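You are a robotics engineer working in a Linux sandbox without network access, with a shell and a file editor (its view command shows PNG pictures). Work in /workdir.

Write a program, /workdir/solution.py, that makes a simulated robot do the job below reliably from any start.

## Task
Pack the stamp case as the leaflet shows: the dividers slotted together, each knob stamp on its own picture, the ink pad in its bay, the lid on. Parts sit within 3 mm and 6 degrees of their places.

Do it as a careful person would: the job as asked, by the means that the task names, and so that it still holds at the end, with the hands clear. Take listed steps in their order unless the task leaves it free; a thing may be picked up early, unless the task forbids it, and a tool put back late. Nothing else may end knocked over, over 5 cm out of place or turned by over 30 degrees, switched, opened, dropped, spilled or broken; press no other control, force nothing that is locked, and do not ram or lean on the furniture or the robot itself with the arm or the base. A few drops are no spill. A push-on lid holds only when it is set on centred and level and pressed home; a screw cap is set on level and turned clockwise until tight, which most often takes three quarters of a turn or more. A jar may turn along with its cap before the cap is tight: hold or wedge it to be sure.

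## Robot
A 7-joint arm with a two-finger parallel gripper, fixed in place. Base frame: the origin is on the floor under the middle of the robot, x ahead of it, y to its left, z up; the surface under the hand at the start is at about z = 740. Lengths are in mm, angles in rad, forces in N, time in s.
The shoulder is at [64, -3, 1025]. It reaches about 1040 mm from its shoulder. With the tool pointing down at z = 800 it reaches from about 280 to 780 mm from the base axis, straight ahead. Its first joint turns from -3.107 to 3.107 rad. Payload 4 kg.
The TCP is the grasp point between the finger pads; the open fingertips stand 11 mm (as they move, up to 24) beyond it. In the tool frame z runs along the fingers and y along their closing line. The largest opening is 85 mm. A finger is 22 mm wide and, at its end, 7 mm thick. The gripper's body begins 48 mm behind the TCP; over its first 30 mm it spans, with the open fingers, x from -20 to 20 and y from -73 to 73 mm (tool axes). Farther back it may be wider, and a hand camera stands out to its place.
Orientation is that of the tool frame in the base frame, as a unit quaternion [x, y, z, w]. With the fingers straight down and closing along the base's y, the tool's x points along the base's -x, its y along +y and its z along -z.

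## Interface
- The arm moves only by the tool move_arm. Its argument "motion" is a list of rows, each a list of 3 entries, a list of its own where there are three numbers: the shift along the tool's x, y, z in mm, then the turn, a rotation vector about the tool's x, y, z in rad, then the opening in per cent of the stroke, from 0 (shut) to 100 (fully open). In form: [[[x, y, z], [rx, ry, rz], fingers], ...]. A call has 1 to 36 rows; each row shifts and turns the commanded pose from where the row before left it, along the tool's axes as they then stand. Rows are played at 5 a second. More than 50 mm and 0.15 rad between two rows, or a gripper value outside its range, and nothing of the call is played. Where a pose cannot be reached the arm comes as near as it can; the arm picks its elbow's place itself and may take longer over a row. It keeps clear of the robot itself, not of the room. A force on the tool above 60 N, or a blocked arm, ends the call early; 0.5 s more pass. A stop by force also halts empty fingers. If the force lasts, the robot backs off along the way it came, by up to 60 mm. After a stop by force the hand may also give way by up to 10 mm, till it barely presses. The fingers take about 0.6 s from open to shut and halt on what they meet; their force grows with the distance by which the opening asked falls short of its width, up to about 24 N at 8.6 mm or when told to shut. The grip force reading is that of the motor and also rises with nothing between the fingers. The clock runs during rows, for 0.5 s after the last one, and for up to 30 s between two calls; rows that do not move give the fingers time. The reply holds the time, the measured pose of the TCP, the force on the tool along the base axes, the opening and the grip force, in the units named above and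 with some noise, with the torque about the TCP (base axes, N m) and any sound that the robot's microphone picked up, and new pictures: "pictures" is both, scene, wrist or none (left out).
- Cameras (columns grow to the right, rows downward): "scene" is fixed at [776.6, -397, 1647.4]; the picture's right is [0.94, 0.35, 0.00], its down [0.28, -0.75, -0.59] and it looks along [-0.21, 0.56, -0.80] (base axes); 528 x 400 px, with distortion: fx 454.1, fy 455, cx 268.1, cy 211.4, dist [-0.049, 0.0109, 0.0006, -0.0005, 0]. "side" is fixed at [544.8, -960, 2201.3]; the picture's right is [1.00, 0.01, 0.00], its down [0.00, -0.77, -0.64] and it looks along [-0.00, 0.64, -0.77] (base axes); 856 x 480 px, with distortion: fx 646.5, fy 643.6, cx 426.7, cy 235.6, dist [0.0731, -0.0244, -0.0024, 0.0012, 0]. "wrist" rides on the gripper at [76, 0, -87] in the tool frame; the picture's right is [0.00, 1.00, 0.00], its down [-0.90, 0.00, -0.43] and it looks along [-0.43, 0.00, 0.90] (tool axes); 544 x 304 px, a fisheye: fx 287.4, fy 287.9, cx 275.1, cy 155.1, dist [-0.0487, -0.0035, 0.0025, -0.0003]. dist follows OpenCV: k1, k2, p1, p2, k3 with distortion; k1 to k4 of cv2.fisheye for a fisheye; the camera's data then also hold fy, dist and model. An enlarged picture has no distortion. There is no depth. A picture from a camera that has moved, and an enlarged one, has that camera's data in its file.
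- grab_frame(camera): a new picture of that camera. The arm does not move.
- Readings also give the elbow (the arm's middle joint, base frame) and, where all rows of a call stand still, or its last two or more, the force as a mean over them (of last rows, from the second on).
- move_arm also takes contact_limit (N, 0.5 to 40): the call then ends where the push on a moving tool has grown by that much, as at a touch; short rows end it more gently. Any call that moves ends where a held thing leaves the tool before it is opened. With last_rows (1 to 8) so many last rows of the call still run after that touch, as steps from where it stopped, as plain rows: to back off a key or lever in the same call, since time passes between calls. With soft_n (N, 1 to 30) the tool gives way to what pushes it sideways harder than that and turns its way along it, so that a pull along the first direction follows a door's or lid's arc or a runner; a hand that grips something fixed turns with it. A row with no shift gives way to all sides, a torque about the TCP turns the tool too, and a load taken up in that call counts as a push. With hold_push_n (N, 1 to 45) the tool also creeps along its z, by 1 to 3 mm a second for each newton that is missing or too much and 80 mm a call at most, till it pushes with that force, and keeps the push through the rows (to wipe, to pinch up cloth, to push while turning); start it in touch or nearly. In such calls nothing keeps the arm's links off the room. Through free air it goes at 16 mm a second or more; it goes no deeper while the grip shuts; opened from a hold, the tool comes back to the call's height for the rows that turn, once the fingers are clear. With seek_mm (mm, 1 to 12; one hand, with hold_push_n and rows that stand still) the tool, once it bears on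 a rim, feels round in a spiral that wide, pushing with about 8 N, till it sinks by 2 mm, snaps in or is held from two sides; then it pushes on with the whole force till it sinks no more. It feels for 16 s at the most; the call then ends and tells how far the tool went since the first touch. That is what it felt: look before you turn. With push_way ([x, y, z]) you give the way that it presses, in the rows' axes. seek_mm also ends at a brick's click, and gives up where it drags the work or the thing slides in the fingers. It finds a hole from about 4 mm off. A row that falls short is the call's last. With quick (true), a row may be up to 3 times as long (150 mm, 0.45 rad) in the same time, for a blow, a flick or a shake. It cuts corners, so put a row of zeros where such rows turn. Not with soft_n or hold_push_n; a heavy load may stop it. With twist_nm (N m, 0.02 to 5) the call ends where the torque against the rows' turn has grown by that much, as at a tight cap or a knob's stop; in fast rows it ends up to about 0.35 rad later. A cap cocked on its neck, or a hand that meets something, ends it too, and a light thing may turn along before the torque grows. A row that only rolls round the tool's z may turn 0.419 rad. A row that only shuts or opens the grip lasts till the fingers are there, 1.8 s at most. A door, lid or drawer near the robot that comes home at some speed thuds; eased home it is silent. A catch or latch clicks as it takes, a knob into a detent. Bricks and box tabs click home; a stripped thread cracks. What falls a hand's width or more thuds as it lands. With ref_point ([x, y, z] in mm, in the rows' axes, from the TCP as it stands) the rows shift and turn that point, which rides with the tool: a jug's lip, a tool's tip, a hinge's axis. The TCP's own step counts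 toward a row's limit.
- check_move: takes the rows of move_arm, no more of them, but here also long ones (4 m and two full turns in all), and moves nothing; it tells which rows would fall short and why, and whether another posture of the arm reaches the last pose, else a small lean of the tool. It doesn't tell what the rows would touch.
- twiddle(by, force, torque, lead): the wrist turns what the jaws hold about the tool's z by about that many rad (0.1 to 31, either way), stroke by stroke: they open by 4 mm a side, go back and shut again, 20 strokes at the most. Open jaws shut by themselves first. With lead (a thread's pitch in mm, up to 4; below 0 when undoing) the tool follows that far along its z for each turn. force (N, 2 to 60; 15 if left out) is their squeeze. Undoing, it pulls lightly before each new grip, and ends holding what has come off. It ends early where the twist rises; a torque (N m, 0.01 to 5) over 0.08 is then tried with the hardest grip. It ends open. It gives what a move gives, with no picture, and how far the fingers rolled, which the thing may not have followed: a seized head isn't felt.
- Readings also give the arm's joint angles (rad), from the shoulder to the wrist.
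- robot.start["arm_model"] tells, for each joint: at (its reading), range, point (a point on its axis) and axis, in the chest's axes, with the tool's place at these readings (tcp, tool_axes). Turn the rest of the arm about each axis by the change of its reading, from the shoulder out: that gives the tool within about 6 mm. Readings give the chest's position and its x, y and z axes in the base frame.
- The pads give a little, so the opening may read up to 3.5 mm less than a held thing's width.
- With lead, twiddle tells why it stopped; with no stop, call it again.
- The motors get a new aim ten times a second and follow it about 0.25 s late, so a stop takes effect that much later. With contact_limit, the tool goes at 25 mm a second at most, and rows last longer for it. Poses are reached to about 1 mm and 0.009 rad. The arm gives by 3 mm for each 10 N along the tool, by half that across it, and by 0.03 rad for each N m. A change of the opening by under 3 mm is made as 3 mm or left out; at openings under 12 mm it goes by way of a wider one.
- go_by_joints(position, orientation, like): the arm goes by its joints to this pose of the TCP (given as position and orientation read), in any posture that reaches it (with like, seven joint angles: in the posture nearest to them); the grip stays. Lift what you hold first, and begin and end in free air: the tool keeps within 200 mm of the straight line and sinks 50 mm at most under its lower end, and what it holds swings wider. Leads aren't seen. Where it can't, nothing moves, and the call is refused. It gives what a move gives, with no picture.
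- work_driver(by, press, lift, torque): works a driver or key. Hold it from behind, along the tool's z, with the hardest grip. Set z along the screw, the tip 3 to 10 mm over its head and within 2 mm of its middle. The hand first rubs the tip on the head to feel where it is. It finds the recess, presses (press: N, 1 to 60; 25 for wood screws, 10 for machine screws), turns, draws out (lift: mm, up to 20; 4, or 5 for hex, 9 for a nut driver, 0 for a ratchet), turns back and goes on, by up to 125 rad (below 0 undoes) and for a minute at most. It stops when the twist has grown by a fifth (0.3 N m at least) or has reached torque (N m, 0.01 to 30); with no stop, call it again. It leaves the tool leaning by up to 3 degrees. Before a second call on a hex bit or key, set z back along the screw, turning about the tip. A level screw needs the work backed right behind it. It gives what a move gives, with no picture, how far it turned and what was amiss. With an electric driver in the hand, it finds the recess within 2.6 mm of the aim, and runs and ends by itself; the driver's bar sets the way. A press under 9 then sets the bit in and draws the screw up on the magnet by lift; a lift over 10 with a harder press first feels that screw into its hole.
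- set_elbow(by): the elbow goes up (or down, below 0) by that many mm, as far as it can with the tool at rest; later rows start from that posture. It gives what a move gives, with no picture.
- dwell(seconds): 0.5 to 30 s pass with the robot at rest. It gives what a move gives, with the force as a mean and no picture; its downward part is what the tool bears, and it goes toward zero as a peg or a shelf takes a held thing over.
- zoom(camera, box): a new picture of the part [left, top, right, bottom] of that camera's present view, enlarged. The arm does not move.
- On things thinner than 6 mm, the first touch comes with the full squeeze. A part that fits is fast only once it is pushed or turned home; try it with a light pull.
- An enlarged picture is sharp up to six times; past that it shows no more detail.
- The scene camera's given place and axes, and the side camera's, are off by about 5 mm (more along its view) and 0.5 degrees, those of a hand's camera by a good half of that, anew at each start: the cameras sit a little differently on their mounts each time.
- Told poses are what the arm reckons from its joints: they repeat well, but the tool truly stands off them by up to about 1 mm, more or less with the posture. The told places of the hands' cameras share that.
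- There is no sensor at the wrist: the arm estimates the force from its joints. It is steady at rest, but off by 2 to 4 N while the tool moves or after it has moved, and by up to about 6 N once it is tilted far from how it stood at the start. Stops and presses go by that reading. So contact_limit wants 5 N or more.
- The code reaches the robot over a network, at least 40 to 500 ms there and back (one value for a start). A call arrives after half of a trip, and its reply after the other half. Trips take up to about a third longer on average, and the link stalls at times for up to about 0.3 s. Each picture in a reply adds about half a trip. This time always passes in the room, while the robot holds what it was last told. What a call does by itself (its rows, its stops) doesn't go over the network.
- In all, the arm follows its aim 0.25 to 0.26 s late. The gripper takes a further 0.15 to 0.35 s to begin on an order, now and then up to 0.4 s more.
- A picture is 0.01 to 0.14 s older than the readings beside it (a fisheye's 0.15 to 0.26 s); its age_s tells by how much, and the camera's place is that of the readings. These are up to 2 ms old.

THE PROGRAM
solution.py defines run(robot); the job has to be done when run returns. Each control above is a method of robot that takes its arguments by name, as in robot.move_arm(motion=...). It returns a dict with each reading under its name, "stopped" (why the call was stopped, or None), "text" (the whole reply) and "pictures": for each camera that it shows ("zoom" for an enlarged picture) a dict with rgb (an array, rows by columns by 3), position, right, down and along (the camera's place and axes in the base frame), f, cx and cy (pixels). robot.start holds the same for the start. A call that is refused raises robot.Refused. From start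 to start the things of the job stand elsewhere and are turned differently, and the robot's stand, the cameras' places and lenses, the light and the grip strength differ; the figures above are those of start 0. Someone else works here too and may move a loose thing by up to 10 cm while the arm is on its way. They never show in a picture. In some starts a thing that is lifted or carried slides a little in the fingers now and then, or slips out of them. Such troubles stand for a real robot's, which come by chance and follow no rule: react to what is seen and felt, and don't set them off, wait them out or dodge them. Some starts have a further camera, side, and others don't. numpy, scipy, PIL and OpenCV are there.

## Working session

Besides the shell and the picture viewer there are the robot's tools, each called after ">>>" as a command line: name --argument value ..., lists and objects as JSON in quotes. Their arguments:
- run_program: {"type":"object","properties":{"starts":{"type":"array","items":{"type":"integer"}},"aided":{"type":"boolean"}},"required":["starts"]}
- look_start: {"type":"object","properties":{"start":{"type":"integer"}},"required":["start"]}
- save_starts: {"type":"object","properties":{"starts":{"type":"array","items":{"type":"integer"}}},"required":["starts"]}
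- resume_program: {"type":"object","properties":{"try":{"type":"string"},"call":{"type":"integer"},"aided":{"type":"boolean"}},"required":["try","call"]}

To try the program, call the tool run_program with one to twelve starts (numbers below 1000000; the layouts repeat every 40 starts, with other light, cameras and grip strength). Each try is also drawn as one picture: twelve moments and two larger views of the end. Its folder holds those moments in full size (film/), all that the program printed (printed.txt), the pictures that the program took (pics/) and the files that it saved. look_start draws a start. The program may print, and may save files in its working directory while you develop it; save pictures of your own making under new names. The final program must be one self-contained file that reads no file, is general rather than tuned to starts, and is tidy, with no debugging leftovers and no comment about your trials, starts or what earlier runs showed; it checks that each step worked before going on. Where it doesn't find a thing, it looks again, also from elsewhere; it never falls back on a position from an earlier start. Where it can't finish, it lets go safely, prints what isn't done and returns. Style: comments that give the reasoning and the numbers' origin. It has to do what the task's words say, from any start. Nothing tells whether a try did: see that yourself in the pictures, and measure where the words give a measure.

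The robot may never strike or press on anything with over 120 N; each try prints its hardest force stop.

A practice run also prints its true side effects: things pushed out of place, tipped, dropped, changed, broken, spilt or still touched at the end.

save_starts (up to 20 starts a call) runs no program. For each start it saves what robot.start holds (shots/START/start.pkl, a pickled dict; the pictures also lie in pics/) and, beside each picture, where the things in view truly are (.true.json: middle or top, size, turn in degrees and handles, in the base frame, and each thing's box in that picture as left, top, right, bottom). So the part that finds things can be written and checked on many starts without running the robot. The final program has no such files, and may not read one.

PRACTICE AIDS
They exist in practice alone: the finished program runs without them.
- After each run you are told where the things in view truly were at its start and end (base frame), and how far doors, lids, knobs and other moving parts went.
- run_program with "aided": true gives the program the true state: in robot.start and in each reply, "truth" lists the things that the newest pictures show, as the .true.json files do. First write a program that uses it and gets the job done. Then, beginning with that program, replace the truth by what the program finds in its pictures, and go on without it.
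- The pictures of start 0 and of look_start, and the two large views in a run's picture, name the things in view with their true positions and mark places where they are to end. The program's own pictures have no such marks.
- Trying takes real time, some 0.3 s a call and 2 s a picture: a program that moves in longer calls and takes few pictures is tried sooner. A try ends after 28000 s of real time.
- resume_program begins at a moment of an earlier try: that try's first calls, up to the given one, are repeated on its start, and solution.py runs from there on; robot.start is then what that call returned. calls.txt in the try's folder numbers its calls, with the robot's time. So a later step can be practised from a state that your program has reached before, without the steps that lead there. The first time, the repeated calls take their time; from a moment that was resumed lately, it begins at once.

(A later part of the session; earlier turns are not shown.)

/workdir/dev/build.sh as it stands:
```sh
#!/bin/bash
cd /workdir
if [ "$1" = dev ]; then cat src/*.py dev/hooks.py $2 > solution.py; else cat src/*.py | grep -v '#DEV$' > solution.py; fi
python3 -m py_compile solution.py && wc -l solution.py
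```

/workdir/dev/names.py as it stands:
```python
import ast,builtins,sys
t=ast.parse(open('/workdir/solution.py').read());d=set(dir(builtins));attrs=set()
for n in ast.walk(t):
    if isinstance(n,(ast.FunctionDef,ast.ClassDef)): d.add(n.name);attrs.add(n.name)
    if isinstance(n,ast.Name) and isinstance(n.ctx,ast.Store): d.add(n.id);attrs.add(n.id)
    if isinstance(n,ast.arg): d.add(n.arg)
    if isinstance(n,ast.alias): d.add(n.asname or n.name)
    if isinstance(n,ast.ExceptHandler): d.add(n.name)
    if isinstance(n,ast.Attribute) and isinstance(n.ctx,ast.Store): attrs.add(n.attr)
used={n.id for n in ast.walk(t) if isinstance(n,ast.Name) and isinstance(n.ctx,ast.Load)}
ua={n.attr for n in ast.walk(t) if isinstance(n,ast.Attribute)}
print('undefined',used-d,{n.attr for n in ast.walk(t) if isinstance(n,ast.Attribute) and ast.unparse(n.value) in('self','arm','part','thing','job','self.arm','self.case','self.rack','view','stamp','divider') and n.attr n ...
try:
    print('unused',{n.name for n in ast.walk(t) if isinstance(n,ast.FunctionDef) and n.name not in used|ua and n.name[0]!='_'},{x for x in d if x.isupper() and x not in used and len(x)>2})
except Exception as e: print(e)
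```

```bash
cd /workdir && cat src/5_kinds.py
```

```text
# ---------------------------------------------------------------------------- the things

class Thing:
    """Something on the table. `pose` is where it was last seen, or None."""

    distance = 260.0    # from where the camera sees all of it

    def __init__(self, name, shape, solids):
        self.name, self.shape, self.solids = name, shape, solids
        self.others = []        # everything else on the table
        self.pose = None
        self.rough = False      # after a fall its pose is good for gripping, but not for packing
        self.lost_at = None     # where the hand was when it slipped out

    def corners(self, pose, margin=0.0):
        """The corners of the box round it; the lower ones are at the even indices."""
        low, high = np.min(self.solids, (0, 1)), np.max(self.solids, (0, 1))
        return carry(pose, list(itertools.product(*zip(low - margin, high + margin))))

    def lowest(self, pose):
        return self.corners(pose)[:, 2].min()

    def gap(self, a, b):
        """How far its corners go between two poses."""
        return norm(self.corners(a) - self.corners(b)).max()

    def neighbours(self):
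        return [other for other in self.others if other.pose is not None]

    def blocked(self, points):
        """Which of the points lie inside other things."""
        inside, middle = np.zeros(len(points), bool), points.mean(0)
        for other in self.neighbours():
            if norm(other.pose[:3, 3] - middle) < 320:
                local = carry(inverse(other.pose), points)
                for low, high in other.solids:
                    inside |= ((local > low) & (local < high)).all(1)
        return inside

    def new_edges(self, views):
        return [new_edges(view, [(other.shape, other.pose) for other in self.neighbours()])
                for view in views]

    def candidates(self, views):
        """Rough poses at which distant pictures seem to show it, the likeliest first."""
        raise NotImplementedError

    def refit(self, views, guess):
        """Its pose in close pictures if that is within some 10 mm of the guess, else None."""
        starts = [guess] + [slide_to_edges(views, self.shape, guess, reach) for reach in (5, 12)]
        fits = [fit(views, self.shape, fit(views, self.shape, start, reach=3)[0])
                for start in starts]
        # Of two fits that are about as good, the one nearer to the guess is the likelier.
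        pose, share = max(fits, key=lambda result: result[1] - 0.01 * apart(result[0], guess))
        log('      refit', self.name, share, show(pose), six(guess, pose), [round(float(f[1]), 2) for f in fits])  #DEV
        return pose if share > 0.55 else None

    def seen_at(self, pose):
        self.pose, self.lost_at = pose, None


class Holder(Thing):
    """The case or the rack. It stands level, and its contents go along if it is shifted."""

    distance = 300.0

    def __init__(self, name, shape):
        super().__init__(name, shape, shape.solids)
        self.contents = []

    def seen_at(self, pose):
        for part in self.contents:
            part.pose = pose @ inverse(self.pose) @ part.pose
        self.pose = pose

    def give_up(self, part):
        self.contents = [other for other in self.contents if other is not part]


class Case(Holder):
    def __init__(self):
        super().__init__("case", CASE)

    def candidates(self, views):
        return search(views, CASE, RIM_Z, check_case)

    def refit(self, views, guess):
        # The stamps hide the card, so the dividers, which have hardly any play, are used as well.
        edges, solids = [self.shape.edges], list(self.solids)
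        for part in self.contents:
            home = inverse(self.pose) @ part.pose
            solids += [np.sort(carry(home, solid), 0) for solid in part.solids]
            if isinstance(part, Divider):
                edges.append(carry_edges(home, divider_top(part.length, step=5.0)))
        shape = Shape(edges, solids)
        pose, share = fit(views, shape, slide_to_edges(views, shape, guess, 6), LEVEL)
        if len(views) > 1:      # the arm's error differs by up to 1 mm between them
            share = np.mean([fit([view], shape, pose, LEVEL)[1] for view in views])
        log('      refit', self.name, share, six(guess, pose))  #DEV
        return upright(pose) if share > 0.58 else None


class Rack(Holder):
    def __init__(self):
        super().__init__("rack", rack_shape([]))
        self.stocked = False    # until the contents are listed, all five dividers are in it

    def filled_shape(self):
        places = [between(self.pose, divider.pose)[1] for divider in self.contents]
        return rack_shape([(length, y) for length, y in RACK_SLOTS
                           if not self.stocked or any(abs(y - place) < 5 for place in places)])

    def free_spot(self):
        """A place on the rails between the first two slots, clear of a divider in the second."""
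        return self.pose @ shift(0, 57 if len(self.contents) > 3 else 49.5, RAIL_Z)

    def candidates(self, views):
        shape = self.filled_shape()
        return search(views, shape, shape.points[:, 2].max())

    def refit(self, views, guess):
        # From afar it looks much the same when it is turned round, or shifted by a slot.
        shape = self.filled_shape()
        guess = slide_to_edges(views, shape, guess, 6)
        pose, share = max((fit(views, shape, guess @ shift(y=y) @ way_round, LEVEL)
                           for y in (0, -33, 33) for way_round in (np.eye(4), HALF_TURN)),
                          key=lambda result: result[1] + 0.06 * (self.gap(result[0], guess) < 15))
        log('      refit', self.name, share, six(guess, pose))  #DEV
        return upright(pose) if share > 0.55 else None


class Part(Thing):
    """A thing to pack. `homes` are its poses in the case's frame (two if it may go in either way
    round)."""

    play = 2.5          # how far from its home it may be seen, to be sure of the task's 3 mm
    aim = 0.7           # how closely it is lined up: about half of what its place takes in
    seated = 3.5        # it is in once it gets this near; on the case's rim it stays 8 mm higher

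    def __init__(self, name, shape, solids, homes):
        super().__init__(name, shape, solids)
        self.homes = homes
        self.origin = None      # where it stood before it was first lifted
        self.snags = []         # tool poses for gripping it that the hand didn't get to

    def rise(self, pose):
        """How far to lift it so that it clears everything, even tipped by 0.12 rad in the hand."""
        return SKYLINE + 0.12 * np.max(self.solids, (0, 1))[0] - self.lowest(pose)

    def is_at(self, place):
        off = between(place, self.pose)
        proud = (self.corners(self.pose) - self.corners(place))[:, 2].max()
        return norm(off[:2]) < self.play and abs(off[5]) < 0.07 and proud < Part.play

    def pinches(self):
        """The ways to hold it for packing: (tool axes at the fingertips in its frame, width)."""
        raise NotImplementedError

    def all_pinches(self):
        """Those, and others that do for moving it about."""
        return self.pinches()

    def rests(self, grip, standing):
        """The attitudes in which it can be let go so that it ends standing, or else lying."""
        return [np.eye(4), HALF_TURN] if standing else []

    def resting(self, place, attitude):
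        """Its pose when it touches a level place in that attitude."""
        return raised(place @ attitude, place[2, 3] - self.lowest(place @ attitude))

    def fits(self, pose):
        """Whether it would be clear of the other things there, give or take 3 mm."""
        points = [point for low, high in self.solids
                  for point in itertools.product(*np.linspace(low + 3, high - 3, 15).T)]
        return not self.blocked(carry(pose, points) + 2 * UP).any()

    def way_in(self, grip, tries):
        """The poses through which it goes to its home after so many failed tries, in the home's
        frame. The first is 5 mm over the case's rim; the last presses it down."""
        aside = (0, 0.6, -0.6)[tries % 3]
        return [shift(0, aside, RIM_Z + 5 - self.homes[0][2, 3]), shift(0, aside, -1.5)]


def from_above(x, z, yaw):
    return shift(x, 0, z) @ turn(z=yaw) @ FINGERS_DOWN


class Divider(Part):
    aim = 0.45
    play = 4.0      # its ends are hidden, and only in its grooves can it be at the right height
    seated = 7.0    # its height in the hand is hard to see, and the grooves are 24 mm deep
    UPSIDE_DOWN = shift(z=DIVIDER_HEIGHT) @ turn(x=np.pi)

    def __init__(self, length, home):
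        super().__init__("long divider" if length == LONG else "short divider",
                         divider_shape(length),
                         [block(length / 2, DIVIDER_THICK / 2, 0, DIVIDER_HEIGHT)],
                         [home, home @ HALF_TURN])
        self.length, self.face = length, divider_face(length)
        self.slotted = False

    def pinches(self):
        # 70 mm from the end on the camera's side: that end stays in the picture, and the fingers
        # are between two slots. Their tips stay 7 mm over the floor.
        return [(from_above(side * (self.length / 2 - 70), 7, yaw), DIVIDER_THICK)
                for side, yaw in ((1, 0), (-1, np.pi))]

    def face_pinches(self):
        return [(from_above(x, 12, yaw), DIVIDER_THICK)
                for x in np.linspace(-0.45, 0.45, 13) * self.length for yaw in (0, np.pi)]

    def edge_pinches(self, places=(0, -5, 5), depths=(8,)):
        """Across its long edges, for when it lies flat. By default that is where it balances on a
        pad, with the fingertips well past it."""
        return [(shift(x, 0, DIVIDER_HEIGHT / 2) @ turn(x=side * np.pi / 2)
                 @ from_above(0, -depth, yaw), DIVIDER_HEIGHT)
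                for x in places for depth in depths for side in (-1, 1) for yaw in (0, np.pi)]

    def all_pinches(self):
        return (self.edge_pinches(np.linspace(-0.45, 0.45, 13) * self.length, (8, 3.5))
                + [(self.UPSIDE_DOWN @ pinch, width) for pinch, width in self.face_pinches()])

    def rests(self, grip, standing):
        # Flat, or upside down and leaning so far that it falls flat.
        return [turn(z=yaw) @ turn(x=side * roll) @ shift(z=-share * DIVIDER_HEIGHT)
                for yaw in (0, np.pi) for side in (-1, 1)
                for roll, share in ((np.pi / 2, 0.5), (2.5, 1)) if not standing]

    def way_in(self, grip, tries):
        """The grooves leave it only 0.7 mm of play lengthwise. So the end that the camera sees goes
        in first and is pushed against its groove's back; then the other end swings down."""
        side, aside = np.sign(grip[0, 0]), (0, 0.6, -0.6)[tries % 3]
        end, slope = shift(x=side * self.length / 2), side / self.length
        return [shift(side * push, aside, z) @ end @ turn(y=slope * rise) @ inverse(end)
                for push, z, rise in ((-1, 31, 11), (-1, 20, 11), (0.8, 20, 11), (1.2, 20, 0),
                                      (0.3, 17, 0), (0.3, -2.5, 0))]

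    def candidates(self, views):
        self.rough = True
        return self.face.find(self.new_edges(views))

    def slide_to_ends(self, views, pose):
        """Slides it along its length to where the wood's warm colour ends. Its long edges say
        nothing about that, and its ends are too short to draw the edge fit from afar."""
        steps = np.arange(-12, 12, 0.2)
        merit = np.zeros(len(steps))
        for view, side in itertools.product(views, (-1, 1)):
            # Seen from beyond its end, the outline ends with the lower corner, else with the upper.
            beyond = side * carry(inverse(pose), view.eye)[0] > self.length / 2 + side * steps
            points = carry(pose, np.c_[side * self.length / 2 + steps, 0 * steps,
                                       np.where(beyond, CHAMFER, DIVIDER_HEIGHT - 1)])
            colours = np.log(view.colours(points) + 10)
            fall = -side * ndimage.gaussian_filter1d(colours[:, 0] - colours[:, 2], 3, order=1)
            merit += np.maximum(fall, 0) * view.sees(points)
        log('      ends', steps[merit.argmax()], merit.max() * 100)  #DEV
        return pose @ shift(x=steps[merit.argmax()]) if merit.max() > 0.02 else pose

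    def refit(self, views, guess):
        if self.rough:
            merit, pose = self.face.climb(self.new_edges(views), [guess, guess @ self.UPSIDE_DOWN])
            log('      rough', merit, show(pose), six(guess, pose))  #DEV
            return pose if merit > 0.7 else None
        held = apart(views[0].tool, guess) < 55
        pose = slide_to_edges(views, self.shape, guess, 1.5 if held else 5, lengthwise=0)
        pose, _ = fit(views, self.shape, pose, np.array([0.01, 3, 0.5, 0.002, 0.002, 0.05]))
        if not self.slotted:    # the grooves hide its ends
            pose = self.slide_to_ends(views, pose)
        level = fit(views, self.shape, pose, np.array([1, 3, 0.3, 0.002, 0.002, 0.05]), reach=1)
        free = fit(views, self.shape, pose, np.array([1, 3, 4, 0.02, 0.06, 0.05]))
        log('      refit', level[1], show(level[0]), six(guess, level[0]), 'free', free[1], six(level[0], free[0]))  #DEV
        # In one picture from straight above, its height shows only in its apparent thickness.
        doubt = 4.5 if len(views) == 1 else 2.5
        pose, share = free if self.gap(free[0], level[0]) > doubt else level
        return pose if share > 0.6 else None


class Stamp(Part):
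    distance = 170.0
    # These pictures look the same in so many positions. The lightning only nearly does: which way
    # up it is gets decided at its first reading, when no finger shades it.
    SYMMETRY = {"sun": 8, "blossom": 5, "diamond": 2, "lightning": 2}

    def __init__(self, cell, card):
        super().__init__(CELL_NAMES[cell] + " stamp", DISC,
                         [block(FOOT_RADIUS, 13, 0, 14), block(13, FOOT_RADIUS, 0, 14),
                          block(HEAD_RADIUS, HEAD_RADIUS, 14, STAMP_HEIGHT)], [shift(*CELLS[cell])])
        self.cell, self.card = cell, card

    def lowest(self, pose):
        return carry(pose, np.vstack([circle(FOOT_RADIUS - 2, 0), circle(FOOT_RADIUS, 14),
                                      circle(HEAD_RADIUS, STAMP_HEIGHT)])[:, :3])[:, 2].min()

    def pinches(self):
        # The tips end just under the head: over the dividers, and with the disc in plain view.
        return [(from_above(0, 34, yaw), 2 * HEAD_RADIUS) for yaw in np.radians(range(0, 360, 15))]

    def all_pinches(self):
        return self.pinches() + [(shift(z=15) @ turn(z=yaw), 2 * FOOT_RADIUS)
                                 for yaw in np.radians(range(0, 360, 15))]

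    def rests(self, grip, standing):
        # Its wide foot rights it from 0.35 rad with ease, and that spares the hand as much lean.
        tipped = [turn(*side * tilt * grip[:3, 1]) for side in (-1, 1)
                  for tilt in ((0, 0.35) if standing else (1.4, 1.75, 2.4))]
        if standing:
            return [turn(z=yaw) @ rest for yaw in np.radians(range(0, 360, 45)) for rest in tipped]
        return [turn(z=-np.arctan2(rest[1, 2], rest[0, 2])) @ rest for rest in tipped]  # head to +x

    def candidates(self, views):
        self.rough = True
        poses = find_stamps([materials(view, self.card.white) for view in views],
                            CELL_CHANNEL[self.cell])
        # This drops the other stamps of its colour, and the pad's inks.
        return [pose for pose in poses if not self.blocked(carry(pose, [HEAD]) - 8 * UP)[0]]

    def refit(self, views, guess):
        taken = []
        for view in views:      # the next picture is only taken if this one doesn't do
            taken.append(view)
            pose = read_stamps(view, self.card, (self.cell, guess)).get(self.cell)
            if pose is not None and tilt_of(pose) < 0.6:
                folds = 1 if self.rough else self.SYMMETRY.get(CELL_NAMES[self.cell], 1)
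                angle, self.rough = yaw_of(inverse(pose) @ guess), False
                return pose @ turn(z=angle - wrap(folds * angle) / folds)
        if not self.rough:
            return None
        score = stamp_scorer([materials(view, self.card.white) for view in taken],
                             CELL_CHANNEL[self.cell])
        merit, pose = climb(score, guess, HEAD / 2, STAMP_SPREAD)
        log('      rough', merit, show(pose), six(guess, pose))  #DEV
        # Its turn is open; with its y axis level, one of the pinches is level too.
        return (pose @ turn(z=np.arctan2(pose[2, 1], pose[2, 0]))
                if merit > 2.5 and tilt_of(pose) > 0.4 else None)


class Pad(Part):
    def __init__(self):
        super().__init__("ink pad", PAD, [block(*PAD_HALF, 0, PAD_HEIGHT)],
                         [shift(BAY_X, 0, BAY_Z) @ turn(z=np.pi / 2)])

    def pinches(self):
        # Its upper 14 mm stand out of the bay. There, a finger has most room between two stamps.
        return [(from_above(x, 12, yaw), 2 * PAD_HALF[1])
                for x in range(-40, 41, 4) for yaw in (0, np.pi)]

    def candidates(self, views):
        if self.origin is None:     # untouched, so it stands level
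            yield from search(views, PAD, PAD_HEIGHT, check_pad)
        for pose in PAD_FACE.find(self.new_edges(views)):
            points = carry(pose, PAD.points)
            pose = check_pad(views[np.argmax([view.sees(points).sum() for view in views])], pose)
            if pose is not None:
                yield pose


class Lid(Part):
    distance, aim = 330.0, 1.0
    play = 15.0     # it hides the case, and only over the lip can it be at the right height

    def __init__(self):
        super().__init__("lid", LID, LID.solids, [shift(z=LID_Z), shift(z=LID_Z) @ HALF_TURN])

    def pinches(self):
        # By the handle's sides, or by its ends if the hand has to lean that way to reach it.
        return [(from_above(0, LID_HEIGHT + 3, k * np.pi / 2), 2 * HANDLE_HALF[1 - k % 2])
                for k in range(4)]

    def way_in(self, grip, tries):
        """One corner goes down first, outside the lip, and is drawn against it: that lines up the
        opposite sides. Further tries draw it further, and the case slides along. The arm gives by
        some 0.5 mm for each newton, so the last pose presses it home with about 15 N."""
        corner, draw = shift(*LIP_HALF), 1.0 + 2 * min(tries, 2)
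        return [corner @ shift(-inward, -inward, z)
                @ turn(-rise / LIP_HALF[1] / 2, rise / LIP_HALF[0] / 2) @ inverse(corner)
                for inward, z, rise in ((-3, 13.5, 7.5), (-3, 3.5, 7.5), (draw, 3.5, 7.5),
                                        (draw, 3.5, 0), (draw - 1, 2, 0), (draw - 1, -9, 0))]

    def covers(self, part):
        return (np.abs(between(self.pose, part.pose)[:2]) < np.add(CASE_HALF, 25)).all()

    def candidates(self, views):
        if self.origin is None:     # untouched, so it stands level
            yield from search(views, LID, LID_HEIGHT, check_lid)
        yield from LID_FACE.find(self.new_edges(views))
```

```bash
cd /workdir && sed -n 1,330p src/6_job.py
```

```text
# ---------------------------------------------------------------------------- grip planning

Plan = collections.namedtuple("Plan", "grip width opening goal")    # grip: tool in the part's frame


@functools.cache
def hand_points(opening):
    """Points at most 5 mm apart on the edges of the gripper's boxes and of the camera's."""
    points = []
    for low, high in gripper_solids(opening) + [block(22, 25, -125, -72, x=78)]:
        corners = np.array(list(itertools.product(*zip(low, high))))
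        points += [corners] + [line(a, b, 3.0)[:, :3] for a, b in itertools.combinations(corners, 2)
                               if np.sum(a != b) == 1]
    return np.vstack(points)


def can_reach(tool):
    """Whether the hand can come down to this pose. At over 57 degrees of lean the wrist would
    come as low as the things on the table."""
    return tool[2, 2] < -0.55 and in_reach(tool) and in_reach(raised(tool, 70))


def has_room(part, pose, grip, opening):
    """Whether the hand would keep off everything but the part. Its last 4 mm down are left to
    touch, as the fingertips have to reach what a flat part lies on."""
    tool = pose @ grip
    points = np.vstack([carry(way_back(tool, by) @ tool, hand_points(round(opening)))
                        for by in (4, 14)])
    return points[:, 2].min() > min(MAT_Z, part.lowest(pose)) - 1 and not part.blocked(points).any()


def plan_grip(part, pose, pinches, goals):
    """The easiest Plan to take the part from a pose to one of `goals(grip)`, or None. The hand
    leans about its closing line, or comes in narrow, only if it has to."""
    options = []
    for (pinch, width), lean in itertools.product(pinches, np.arange(-25, 26) * 0.07):
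        # Leaning lowers a corner of the 22 mm wide fingertips, and turns the pads off the spot.
        grip = (pinch @ shift(5 * np.sin(lean), 0, -9 * abs(np.sin(lean))) @ turn(y=lean)
                @ shift(z=-fingertip(width)))
        if (pose @ grip)[2, 2] > -0.55 or any(
                apart(snag, pose @ grip) < 6 and norm(between(snag, pose @ grip)[3:]) < 0.15
                for snag in part.snags):
            continue
        first = posture(pose @ grip)[2]
        for goal in goals(grip):
            tools = pose @ grip, goal @ grip
            last = posture(tools[1])[2]
            # A lean that brings the camera low hides the part. At roll 0 the camera juts outward,
            # toward the leaflet behind the work.
            leans = np.array([np.pi - tilt_of(tool) + 0.4 * max(0, -tool[2, 0]) for tool in tools])
            cost = (np.sum(leans + 0.5 * leans ** 2) + 0.3 * max(0, np.cos(first))
                    + 0.02 * (first ** 2 + last ** 2 + (first - last) ** 2))
            # A narrow hold is best, near the part's middle, with the fingertips well past it.
            cost += (width + abs(pinch[0, 3]) - 7 * abs(pinch[1, 3])) / 100
            options += [(cost + extra, Plan(grip, width, min(width + gap, STROKE), goal))
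                        for gap, extra in ((14, 0), (7, 0.15))]
    usable = {}
    for _, plan in sorted(options, key=lambda option: option[0]):
        start = plan.grip.tobytes(), plan.opening
        if start not in usable:
            usable[start] = (can_reach(pose @ plan.grip)
                             and has_room(part, pose, plan.grip, plan.opening))
        tools = [raised(end @ plan.grip, 70) for end in (pose, plan.goal)]
        if (usable[start] and can_reach(plan.goal @ plan.grip)
                and all(map(in_reach, along_arc(*tools, (0.25, 0.5, 0.75), loaded=True)))
                and has_room(part, plan.goal, plan.grip, plan.width + 5)):
            log('   grip', show(plan.grip), plan.width, plan.opening, [(round(180 - np.degrees(tilt_of(end @ plan.grip))), round(posture(end @ plan.grip)[2], 1).item()) for end in (pose, plan.goal)], len(options))  #DEV
            return plan
    return None


def plan_parking(part, pose, place, standing):
    """A Plan to take the part from a pose to a level place, where it is to stand or to lie."""
    return plan_grip(part, pose, part.all_pinches(), lambda grip: [
        part.resting(place, rest) for rest in part.rests(grip, standing)
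        if (rest @ grip)[2, 2] < -0.55])


def can_grip(part, pose):
    return plan_grip(part, pose, part.all_pinches(), lambda _: [pose]) is not None


# ---------------------------------------------------------------------------- the job

class Job:
    def __init__(self, robot):
        self.arm = Arm(robot)
        # The scene camera is aimed at the work, so the search starts from its line of sight.
        scene = robot.start["pictures"]["scene"]
        x, y, _ = (scene["position"] - SHOULDER
                   + scene["along"] * (TABLE_Z - scene["position"][2]) / scene["along"][2])
        self.bearing, self.surveys = np.arctan2(y, x), 0
        self.card, self.case, self.rack = Card(), Case(), Rack()
        grid = shift(GRID_X, 0, CARD_Z)
        self.dividers = ([Divider(LONG, grid @ shift(y=y)) for y in (PITCH / 2, -PITCH / 2)]
                         + [Divider(SHORT, grid @ shift(x=x) @ turn(z=np.pi / 2))
                            for x in (-PITCH, 0, PITCH)])
        self.stamps = [Stamp(cell, self.card) for cell in range(len(CELLS))]
        self.pad, self.lid = Pad(), Lid()
        self.parts = self.dividers + self.stamps + [self.pad, self.lid]
        things = self.parts + [self.case, self.rack]
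        for thing in things:
            thing.others = [other for other in things if other is not thing]
        self.held = None        # the part in the hand
        self.in_hand = None     # its pose in the tool frame

    # ---- getting to know the scene

    def look_past(self, points=None):
        """A picture in which what the held part hides counts as unseen."""
        view = self.arm.look(points)
        if self.held:
            view.paint_out(view.tool @ self.in_hand, self.held.solids)
        return view

    def look_from(self, tool, points=None):
        if not self.held:       # open fingers hide less
            self.arm.opening = STROKE
        self.arm.arc(tool)
        return self.look_past(points)

    def survey(self):
        """Pictures of everything in reach: an outer arc, then back along an inner one. Later
        surveys sweep wider, and each from other places."""
        steps = np.arange(-4, 5) + 0.4 * np.sin(self.surveys) if self.surveys else np.arange(-3, 4)
        bearings, views = self.bearing + 0.27 * steps, []
        self.surveys += 1
        for radius, z, lean in ((590, 1060, 0.5), (470, 1000, 0.2)):
            for bearing in bearings[::-1] if to_polar(self.arm.aim)[0] > self.bearing else bearings:
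                views.append(self.look_from(from_polar(bearing, radius, z, 0, 0, -lean)))
        return views

    def study_card(self, case):
        """Looks into the empty case from eight sides, to calibrate the camera's mount (it is off
        by several mm, the grooves forgive one) and to learn the twelve pictures."""
        arm, views = self.arm, []
        for yaw, distance, lean in ((0, 330, 0.1), (-1.2, 230, 0), (-2.3, 260, 0), (-0.6, 200, 0),
                                    (0, 220, 0.35), (0.6, 200, 0), (1.3, 300, 0.3), (2.3, 230, 0)):
            tool = arm.viewpoint(carry(case, (GRID_X, 0, CARD_Z)), distance, yaw, lean)
            views.append(self.look_from(tool, carry(case, rectangle(100, 75, 20, GRID_X)[:, :3])))
        mount, case, misfit = calibrate(views, calibrate(views, case)[1])
        log('cal', six(np.eye(4), mount), show(case), misfit, len(DEV['cal'][0]))  #DEV
        if misfit > 0.9:    # the arm's own error, which changes with its posture, gives up to 0.6
            raise Failure("the card in the case wasn't made out")
        self.card.learn(views, case)
        arm.mount, self.case.pose = mount, upright(case)
        self.case.shape = Shape([CASE.edges] + self.card.outlines, CASE.solids)

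    def prepare(self):
        """Finds the case and, roughly, everything else."""
        for _ in range(3):
            try:
                self.arm.unwind(from_polar(to_polar(self.arm.aim)[0], 530, 1060, 0, 0, -0.3))
                survey = self.survey()
                for case in self.case.candidates(survey)[:1]:
                    self.study_card(case)
            except Failure as failure:
                print(f"Looking again, as {failure}.")
            if self.case.pose is not None:
                break
        else:
            raise Failure("the case wasn't found")
        for view in survey:
            view.remount(self.arm.mount)
        self.read_stamps(survey)
        for thing in [self.pad, self.lid, self.rack] + self.stamps:
            if thing.pose is None:
                thing.pose = next(iter(thing.candidates(survey)), None)
                log(thing.name, show(thing.pose))  #DEV
        self.locate(self.rack)
        self.rack.contents, self.rack.stocked = list(self.dividers), True
        for divider, (_, y) in zip(self.dividers, RACK_SLOTS):
            divider.pose = self.rack.pose @ shift(0, y, RACK_FLOOR)

    def read_stamps(self, views, wanted=None):
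        """Visits the standing stamps that distant pictures show, the nearest first, to read their
        tops. If one is wanted, those of other colours and those that are known are left out."""
        arm = self.arm
        known = [top_of(s.pose) for s in self.stamps
                 if s is not wanted and s.pose is not None and not s.rough]
        tops = [top for top, channel in spot_stamps(views, self.card.white)
                if all(norm(top - other) > 12 for other in known)
                and (wanted is None or channel == CELL_CHANNEL[wanted.cell])]
        log('spotted', len(tops))  #DEV
        while tops:
            top = tops.pop(int(np.argmin(norm(np.array(tops) - arm.aim[:3, 3]))))
            for yaw in (0.0, 1.6):      # glare can white out a picture from one side
                view = self.look_from(arm.viewpoint(top, Stamp.distance, yaw),
                                      top + circle(35, 0, 12)[:, :3])
                found = read_stamps(view, self.card)
                for cell, pose in found.items():
                    if norm(top_of(pose) - top) < 20:
                        self.stamps[cell].pose, self.stamps[cell].rough = pose, False
                        break
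                if found:
                    break
                log('   unread', top)  #DEV

    # ---- finding one thing

    def close_views(self, thing, guess):
        """Two pictures from either side of it. They give its height as well as its place."""
        arm, points = self.arm, thing.corners(guess, 10)
        yaw = wrap(2 * (yaw_of(guess) - to_polar(upright(guess) @ FINGERS_DOWN)[0])) / 2
        sides = [(yaw, 0.3), (yaw, -0.3)]
        if isinstance(thing, Stamp) and tilt_of(guess) < 0.6:   # it is round: no need to turn
            yaw = np.clip(to_polar(arm.aim)[3], -2, 2)
            sides = [(yaw, 0), (yaw - np.copysign(1.6, yaw), 0)]
        for yaw, aside in sides:
            target = np.r_[points[:, :2].mean(0), points[:, 2].max()]
            yield self.look_from(arm.viewpoint(target, thing.distance, yaw, aside=aside), points)

    def inspect(self, thing, guess):
        """Its pose if a close look shows it near the guess, else None."""
        views = self.close_views(thing, guess)
        if isinstance(thing, Divider):
            thing.slotted = apart(guess, self.homes(thing)[0]) < 4
        return thing.refit(views if isinstance(thing, Stamp) else list(views), guess)

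    def look_around(self, point):
        """Wide pictures of the place round a point, from four sides."""
        return [self.look_from(self.arm.viewpoint(np.r_[point[:2], MAT_Z], 380, yaw, ahead=0.36))
                for yaw in (-2.35, -0.8, 0.8, 2.35)]

    def guesses(self, thing):
        """Where it was last seen, then what looks like it near there, then anywhere in reach."""
        searches = [self.survey]
        if thing.pose is not None:
            yield thing.pose
            if thing in self.case.contents:     # it may have been shifted along with the case
                self.locate(self.case)
                yield thing.pose
            searches.insert(0, functools.partial(self.look_around, thing.pose[:3, 3]))
        if thing.lost_at is not None:
            searches.insert(0, functools.partial(self.look_around, thing.lost_at))
        for look in searches:
            log('   SEARCH', thing.name)  #DEV
            views = look()
            if isinstance(thing, Stamp):
                before = thing.pose
                self.read_stamps(views, thing)
                if thing.pose is not before:
                    yield thing.pose
            yield from thing.candidates(views)

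    def locate(self, thing):
        for guess in self.guesses(thing):
            pose = self.inspect(thing, guess)
            if pose is not None:
                return thing.seen_at(pose)
        raise Failure(f"the {thing.name} wasn't found")

    def glance_at_case(self):
        """Measures the case from where the hand is: the arm's own error is then the same for the
        case and for the part that is measured from there. If the case seems to be gone, or further
        off than that error explains, it gets a proper look and False is returned."""
        case = self.case
        pose = case.refit([self.look_past(case.corners(case.pose, 6))], case.pose)
        if pose is None or apart(pose, case.pose) > 4:
            self.locate(case)
            return False
        case.seen_at(pose)
        return True

    def homes(self, part):
        return [self.case.pose @ home for home in part.homes]

    def check(self, part):
        """Finds the part and notes whether it is in its place."""
        if part in self.rack.contents:
            self.locate(self.rack)
        try:
            self.locate(part)
        finally:
            self.case.give_up(part)
        if apart(part.pose, self.homes(part)[0]) < 110:
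            if part is not self.lid:
                self.glance_at_case()
            log('   OFF', part.name, six(min(self.homes(part), key=lambda p: abs(between(p, part.pose)[5])), part.pose))  #DEV
            for home in filter(part.is_at, self.homes(part)):
                part.pose, part.rough = home, False
                self.case.contents.append(part)

    # ---- the hand's steps

    def pick(self, part, plan):
        arm, tool = self.arm, part.pose @ plan.grip
        arm.opening = plan.opening
        over = way_back(tool, 24) @ tool
        lowest = carry(over, hand_points(round(plan.opening)))[:, 2].min()
        arm.arc(raised(over, max(SKYLINE + 2 - lowest, 0)))
        if not part.rough:      # someone may have moved it while the arm was on its way
            pose = part.refit([arm.look(part.corners(part.pose, 10))], part.pose)
            if pose is None or part.gap(pose, part.pose) > 8:
                raise Failure("it is no longer where it was")
            part.pose, tool = pose, pose @ plan.grip
        if part.origin is None:
            part.origin = part.pose
        back = way_back(tool, 24)
        if not arm.straight(back @ tool, contact_limit=10 if part.rough else None):
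            arm.settle(back @ tool, np.zeros((1, 3)), 0.9)
            if arm.straight(inverse(back) @ arm.aim, step=5, contact_limit=8):
                arm.straight(way_back(tool, -2.5) @ arm.aim)    # at a stop the hand gives way
        if apart(arm.pose, tool) > 5:
            part.snags.append(tool)
            raise Failure("the fingers met something")
        self.take_hold(part, plan)

    def take_hold(self, part, plan):
        arm = self.arm
        arm.grip(0)
        log('   gripped', arm.width, six(part.pose @ plan.grip, arm.pose))  #DEV
        if not 0.55 * plan.width < arm.width < plan.width + 3:
            raise Failure("the fingers didn't close on it")
        # The pads centre the part and square it up; only a miss in their plane remains.
        miss = between(arm.pose, part.pose @ plan.grip) * [1, 0, 1, 0, 1, 0]
        self.held, self.in_hand = part, nudge(miss) @ inverse(plan.grip)
        for holder in (self.rack, self.case):
            holder.give_up(part)
        part.slotted = False

    def lift(self):
        arm = self.arm
        rise = self.held.rise(arm.pose @ self.in_hand)
        if rise > 3:
            arm.play([raised(arm.aim, share * rise)     # gently, or the part would lag behind
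                      for share in (0.05, 0.15, 0.3, 0.5, 0.75, 0.92, 1)])

    def carry_over(self, goal):
        self.lift()
```

```bash
cd /workdir && sed -n 330,622p src/6_job.py
```

```text
        self.lift()
        # It stops 10 mm short, so that a divider's end is seen against the plain card.
        tool = raised(goal, self.held.rise(goal)) @ inverse(self.in_hand)
        self.arm.arc(shift(*-10 * tool[:2, 0]) @ tool)
        if self.arm.width < 1.2:
            raise Dropped

    def look_in_hand(self):
        """The part may have slid in the fingers. If it can't be made out, the old pose stands."""
        arm, part = self.arm, self.held
        guess = arm.pose @ self.in_hand
        pose = part.refit([arm.look(part.corners(guess, 10))], guess)
        log('   in hand', part.name, arm.width, 'UNSEEN' if pose is None else six(self.in_hand, inverse(arm.pose) @ pose))  #DEV
        if pose is not None:
            self.in_hand = inverse(arm.pose) @ pose

    def lower(self, poses):
        """Lines the held part up at the first pose and takes it through the others, until
        something stops it. Returns the height that it gets down to."""
        arm = self.arm
        above, *onward = [pose @ inverse(self.in_hand) for pose in poses]
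        arm.straight(raised(above, max(arm.aim[2, 3] - above[2, 3], 0)))
        if not arm.straight(above, step=5, contact_limit=8):
            arm.settle(above, self.held.corners(self.in_hand)[::2], self.held.aim)
            trim = arm.aim @ inverse(above)
            arm.straight(*(trim @ pose for pose in onward), step=2.5, contact_limit=15)
        if arm.width < 1.2:
            raise Dropped
        log('   down', six(poses[-1], arm.pose @ self.in_hand), arm.force)  #DEV
        return (arm.pose @ self.in_hand)[2, 3]

    def release(self, pose):
        self.arm.grip(self.arm.width + 7)
        self.held.pose, self.held = pose, None
        self.arm.withdraw()

    def set_down(self, pose):
        self.carry_over(pose)
        self.lower([raised(pose, 14), raised(pose, -3)])

    def let_go(self):
        """Frees the hand after a failure. A part that is still held goes back where it was."""
        arm, part = self.arm, self.held
        if part:
            try:
                arm.grip(0)     # after a slip the fingers may still be on their way
                if arm.width > 1.2:
                    self.set_down(part.pose)
            except Failure as failure:
                print(f"Trouble putting the {part.name} back: {failure}.")
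            # The hand has gone on a little since the slip.
            back = part.pose[:3, 3] - arm.pose[:3, 3]
            part.lost_at = arm.pose[:3, 3] + back * min(1, 40 / (norm(back[:2]) + 1))
            self.release(part.pose)
        elif arm.opening == 0:
            arm.grip(arm.width + 7)
        arm.withdraw()

    # ---- moving one part

    def place(self, goal):
        """Takes the held part to its home. If it catches there, it is lifted, looked at again and
        tried a little differently."""
        part, home = self.held, inverse(self.case.pose) @ goal
        for tries in range(6):
            if tries == 3 and isinstance(part, Divider):
                home = inverse(self.case.pose) @ self.regrip()
            self.carry_over(self.case.pose @ home)
            if part is not self.lid and not self.glance_at_case():      # the lid hides the case
                self.carry_over(self.case.pose @ home)
            self.look_in_hand()
            goal = self.case.pose @ home
            way = [goal @ pose for pose in part.way_in(inverse(self.in_hand), tries)]
            if self.lower(way) < goal[2, 3] + part.seated:
                return self.release(goal)
        raise Blocked("it didn't go in")

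    def regrip(self):
        """Stands the held divider on the rack's rails between loose fingers, which squares it up,
        and takes the grip for packing. Returns the home that goes with that grip."""
        arm, divider = self.arm, self.held
        divider.pose = self.rack.free_spot()

        def way_round(grip):    # so that the hand needn't turn between the old grip and the new
            return divider.pose if grip[0, 0] * self.in_hand[0, 0] > 0 else divider.pose @ HALF_TURN

        pinches = [(pinch, width) for pinch, width in divider.pinches()
                   if can_reach(way_round(pinch) @ inverse(self.in_hand))]
        plan = plan_grip(divider, divider.pose, pinches, lambda _: self.homes(divider))
        if plan is None:
            raise Failure("there is no room on the rack")
        self.set_down(way_round(plan.grip))
        arm.grip(12)
        arm.straight(divider.pose @ plan.grip, step=5)
        self.take_hold(divider, plan)
        divider.rough = False
        return plan.goal

    def topple(self):
        """Changes the hold on a divider from its edges to its faces: with the hand pointing a
        little upward, it stands on the lower pad and falls flat on it when the fingers open."""
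        arm = self.arm
        palm = -np.sign(self.in_hand[2, 1])     # on which side of the divider the palm is
        bearing, radius, *_ = to_polar(self.rack.pose @ FINGERS_DOWN)   # a fall does no harm there
        place = shift(*SHOULDER[:2]) @ turn(z=bearing) @ shift(np.clip(radius, 630, 720), 0, 990)
        tipped = turn(z=palm * np.pi / 2) @ turn(x=-palm * 0.3) @ inverse(self.in_hand)
        tool = min((place @ turn(z=heading) @ tipped for heading in (1.0, -1.0)),
                   key=lambda tool: abs(posture(tool)[2]))
        high = from_polar(bearing, 600, 950, to_polar(tool)[3], 0, 0)
        self.lift()
        arm.arc(high)
        arm.arc(tool)
        arm.look()  #DEV
        arm.grip(DIVIDER_HEIGHT + 8)
        arm.look()  #DEV
        arm.grip(0)
        arm.look()  #DEV
        log('   toppled', arm.width, arm.reply['joint angles'])  #DEV
        arm.arc(high)
        if arm.width > 2 * DIVIDER_THICK:
            raise Failure("it didn't turn in the fingers")
        self.in_hand = shift(y=-self.in_hand[1, 3]) @ self.in_hand @ turn(x=-palm * np.pi / 2)

    def recover(self, divider):
        """Packs a fallen divider: by its faces if it stands on its edge, else by its edges. Where
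        the fingers can't get a deep and square hold on these, it is laid on the rack first."""
        self.locate(self.rack)
        spot = self.rack.free_spot()
        plan = plan_grip(divider, divider.pose, divider.face_pinches(),
                         lambda _: [spot, spot @ HALF_TURN])
        plan = plan or plan_grip(divider, divider.pose, divider.edge_pinches(),
                                 lambda grip: [divider.pose] if abs(grip[0, 2]) < 0.2 else [])
        if plan is None:
            return self.set_aside(divider)
        self.pick(divider, plan)
        if plan.width > DIVIDER_THICK:
            self.topple()
        return self.place(self.regrip())

    def free_places(self, part):
        """Level places to put the part down, each with whether it is to stand there: on the rack,
        where it stood at first, or where packed stamps did."""
        if isinstance(part, Divider):
            yield from ((self.rack.free_spot() @ shift(y=y), False) for y in (0, 10))
            return
        vacant = [stamp.origin for stamp in self.stamps if stamp in self.case.contents]
        if isinstance(part, Stamp):
            self.locate(self.rack)
            vacant.sort(key=lambda place: apart(place, self.case.pose))     # mid-mat places first
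            places = [self.rack.pose @ shift(0, 15, RACK_FLOOR), *vacant, part.origin]
        else:
            x, y, _ = np.mean(vacant, 0)[:3, 3]
            places = [part.origin, frame(self.case.pose[:3, :3], (x, y, MAT_Z))]
        places = [place for place in places
                  if place is not None and tilt_of(place) < 0.1 and part.fits(place)][:4]
        yield from ((place, True) for place in places)
        # A stamp is only laid so that it can be stood up next, even if it is seen 3 mm too low.
        if isinstance(part, Stamp):
            for place, yaw in itertools.product(places, np.radians(range(0, 360, 45))):
                lying = part.resting(place @ turn(z=yaw), turn(y=1.85))
                if part.fits(lying) and plan_parking(part, raised(lying, -3), place, True):
                    yield place @ turn(z=yaw), False

    def park(self, part):
        """Puts the part down where there is room. False if it can't be gripped for that."""
        for place, standing in self.free_places(part):
            plan = plan_parking(part, part.pose, place, standing)
            if plan:
                log('   PARK', standing, show(plan.goal))  #DEV
                self.pick(part, plan)
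                self.set_down(plan.goal)
                self.release(shift(*place[:3, 3]) @ turn(z=yaw_of(plan.goal)) if standing
                             else plan.goal)
                return True
        return False

    def shove(self, part):
        """Pushes a pad or divider by its end, with the shut fingertips, out of a nook on the mat
        where it can't be gripped. False if that wouldn't help."""
        arm, pose, corners = self.arm, part.pose, part.corners(part.pose)
        if (not isinstance(part, (Pad, Divider)) or part.lowest(pose) > MAT_Z + 4
                or can_grip(part, pose)):
            return False
        self.locate(self.case)      # the part may have knocked it aside
        middle = shift(*corners[:, :2].mean(0), part.lowest(pose)) @ turn(z=yaw_of(pose))
        behind = np.max(part.solids) + 16       # the shut fingertips are 14 mm thick
        for by, side, yaw in itertools.product((40, 80, 120), (-1, 1), (-np.pi / 2, np.pi / 2)):
            start, end = (middle @ from_above(side * (x - behind), fingertip(0), yaw)
                          for x in (0, by + 9))
            moved = shift(*side * by * middle[:3, 0]) @ pose
            if (all(can_reach(tool) and has_room(part, pose, inverse(pose) @ tool, 0)
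                    for tool in (start, end)) and part.fits(moved) and can_grip(part, moved)):
                log('   SHOVE', by, side)  #DEV
                arm.opening = 0
                arm.arc(raised(start, SKYLINE - TABLE_Z))
                arm.straight(raised(start, -3), step=5, contact_limit=6)
                if apart(arm.pose, start) < 5:
                    arm.straight(end @ inverse(start) @ arm.aim, step=5, contact_limit=15)
                    part.pose = moved
                log('   shoved', show(arm.pose), arm.force)  #DEV
                arm.straight(raised(arm.aim, 60))
                return True
        return False

    def set_aside(self, part):
        """Parks the part. If there is no room for the fingers, it makes some."""
        def distance(stamp):
            return norm(top_of(stamp.pose) - part.corners(part.pose).mean(0))

        if self.park(part) or self.shove(part):
            return
        for stamp in sorted(set(self.stamps) & set(part.neighbours()), key=distance):
            if distance(stamp) < 90:
                self.locate(stamp)
                if self.park(stamp):
                    return
        raise Blocked("there is no room to grip it")

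    def move(self, part):
        """Takes the part home or, if it can't be held for that as it lies, a step toward that."""
        if part.rough:
            return self.recover(part) if isinstance(part, Divider) else self.set_aside(part)
        close = [home for home in self.homes(part) if part.gap(part.pose, home) < 7]
        plan = plan_grip(part, part.pose, part.pinches(), lambda _: close or self.homes(part))
        if plan is None:
            return self.set_aside(part)
        self.pick(part, plan)
        # What is nearly in is only pushed home: lifting a divider would take those across it along.
        if close and self.lower([part.pose, raised(plan.goal, -2.5)]) < plan.goal[2, 3] + 1.5:
            return self.release(plan.goal)
        return self.place(plan.goal)

    # ---- the whole job

    def attempt(self, step, part):
        """Runs a step on a part. If that fails, the hand is freed and the Failure is returned."""
        try:
            step(part)
            return None
        except Failure as failure:
            log('FAIL', part.name, failure)  #DEV
            print(f"Trouble with the {part.name}: {failure}.")
            self.let_go()
            return failure

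    def put_in(self, part, move):
        """Moves the part until a look shows it in its place, six times at the most."""
        log(part.name)  #DEV
        for moves_left in range(6, -1, -1):
            if (self.attempt(self.check, part) or part in self.case.contents or not moves_left
                    or isinstance(self.attempt(move, part), Blocked)):
                break

    def pack(self, parts, move=None):
        """Sees to it that the parts are in their places. One that gives trouble is tried again
        after the others, which may have been in its way."""
        left = parts
        for _ in range(3):
            for part in left:
                self.put_in(part, move or self.move)
            left = [part for part in parts if part not in self.case.contents]
        if left:
            raise GiveUp

    def close(self, lid):
        """The lid goes on only right after a look at all that it is to cover. So if it has fallen
        on the case, it is set aside first."""
        covered = self.stamps + [self.pad]
        if any(map(lid.covers, covered)):
            return self.set_aside(lid)
        self.pack(covered)
        return self.move(lid)

    def work(self):
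        self.prepare()
        long, short = self.dividers[:2], self.dividers[2:]
        # The long dividers are looked at twice, as a short one that is lifted may take them along.
        for step in (long, short, long, self.stamps, [self.pad]):
            self.pack(step)
        self.pack([self.lid], self.close)


def run(robot):
    job = Job(robot)
    try:
        job.work()
    except Failure as failure:
        print(f"Stopped, as {failure}.")
    except GiveUp:
        print("Stopped, as a step of the leaflet couldn't be completed.")
    job.let_go()
    missing = [part.name for part in job.parts if part not in job.case.contents]
    print(f"Not in place: {', '.join(missing)}." if missing else "The case is packed.")
```

```bash
cd /workdir && rm -rf old/src_041 && cp -r src old/src_041 && dev/build.sh && wc -l solution.py && python -m py_compile solution.py && (python -m pyflakes solution.py 2>/dev/null || python dev/names.py); grep -n -i -E "#DEV|log\(|DEV\[|open\(|pickle|imread|imwrite|truth|trial|\bstart [0-9]|run [0-9]|earlier run|TODO|debug" solution.py; awk 'length>100' solution.py | wc -l; sed -n 1,60p solution.py
```

```text
2204 solution.py
2204 solution.py
undefined set() set()
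'NoneType' object has no attribute 'isupper'
461:        image = np.log(cv2.GaussianBlur(view.flat(plane, count * step, step), (0, 0), 0.7) + 20)
505:    logs = np.log(colours + 6.0)
660:        pale = np.log(cv2.GaussianBlur(image.min(2), (0, 0), 0.8) + 20)
755:# once against pictures from several sides, and the best ones are improved by trial.
801:# log(red / green) and log(green / blue), taking the card for white: the red, green and blue
811:    tint = -np.diff(np.log(cv2.GaussianBlur(view.rgb, (0, 0), 0.7) / np.float32(white) + 6))
888:    logs = np.log(cv2.GaussianBlur(view.rgb, (0, 0), 0.7) + 20)
1471:            colours = np.log(view.colours(points) + 10)
0
"""Packs the stamp case in the leaflet's order: long dividers, short dividers, the blue,
green and red stamps, the ink pad, the lid.

Everything is located with the hand camera, by fitting the parts' edges to enlarged pictures.
Each part is looked at before it is gripped, while it is held and after it is let go.

Lengths are in mm and angles in rad. A pose is a 4 x 4 matrix; a part's own frame has its
origin in the middle of its foot, x along its length and z up. The parts' sizes were
triangulated from hand-camera pictures; the robot's figures are from its description.
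"""
import collections
import functools
import itertools

import cv2
import numpy as np
from scipy import ndimage
from scipy.optimize import least_squares
from scipy.spatial.transform import Rotation

UP = np.array([0.0, 0.0, 1.0])


# ---------------------------------------------------------------------------- poses

def frame(axes, origin):
    pose = np.eye(4)
    pose[:3, :3], pose[:3, 3] = axes, origin
    return pose


def shift(x=0.0, y=0.0, z=0.0):
    return frame(np.eye(3), (x, y, z))


def turn(x=0.0, y=0.0, z=0.0):
    return frame(cv2.Rodrigues(np.array([x, y, z], float))[0], 0.0)


def nudge(six):
    """The pose made of a shift and a rotation vector."""
    return shift(*six[:3]) @ turn(*six[3:])


def inverse(pose):
    return frame(pose[:3, :3].T, -pose[:3, :3].T @ pose[:3, 3])


def between(a, b):
    """The shift and rotation vector that lead from a to b, along a's axes."""
    step = inverse(a) @ b
    return np.r_[step[:3, 3], Rotation.from_matrix(step[:3, :3]).as_rotvec()]


def carry(pose, points):
    return np.asarray(points, float) @ pose[:3, :3].T + pose[:3, 3]


def norm(v):
    return np.linalg.norm(v, axis=-1)
```

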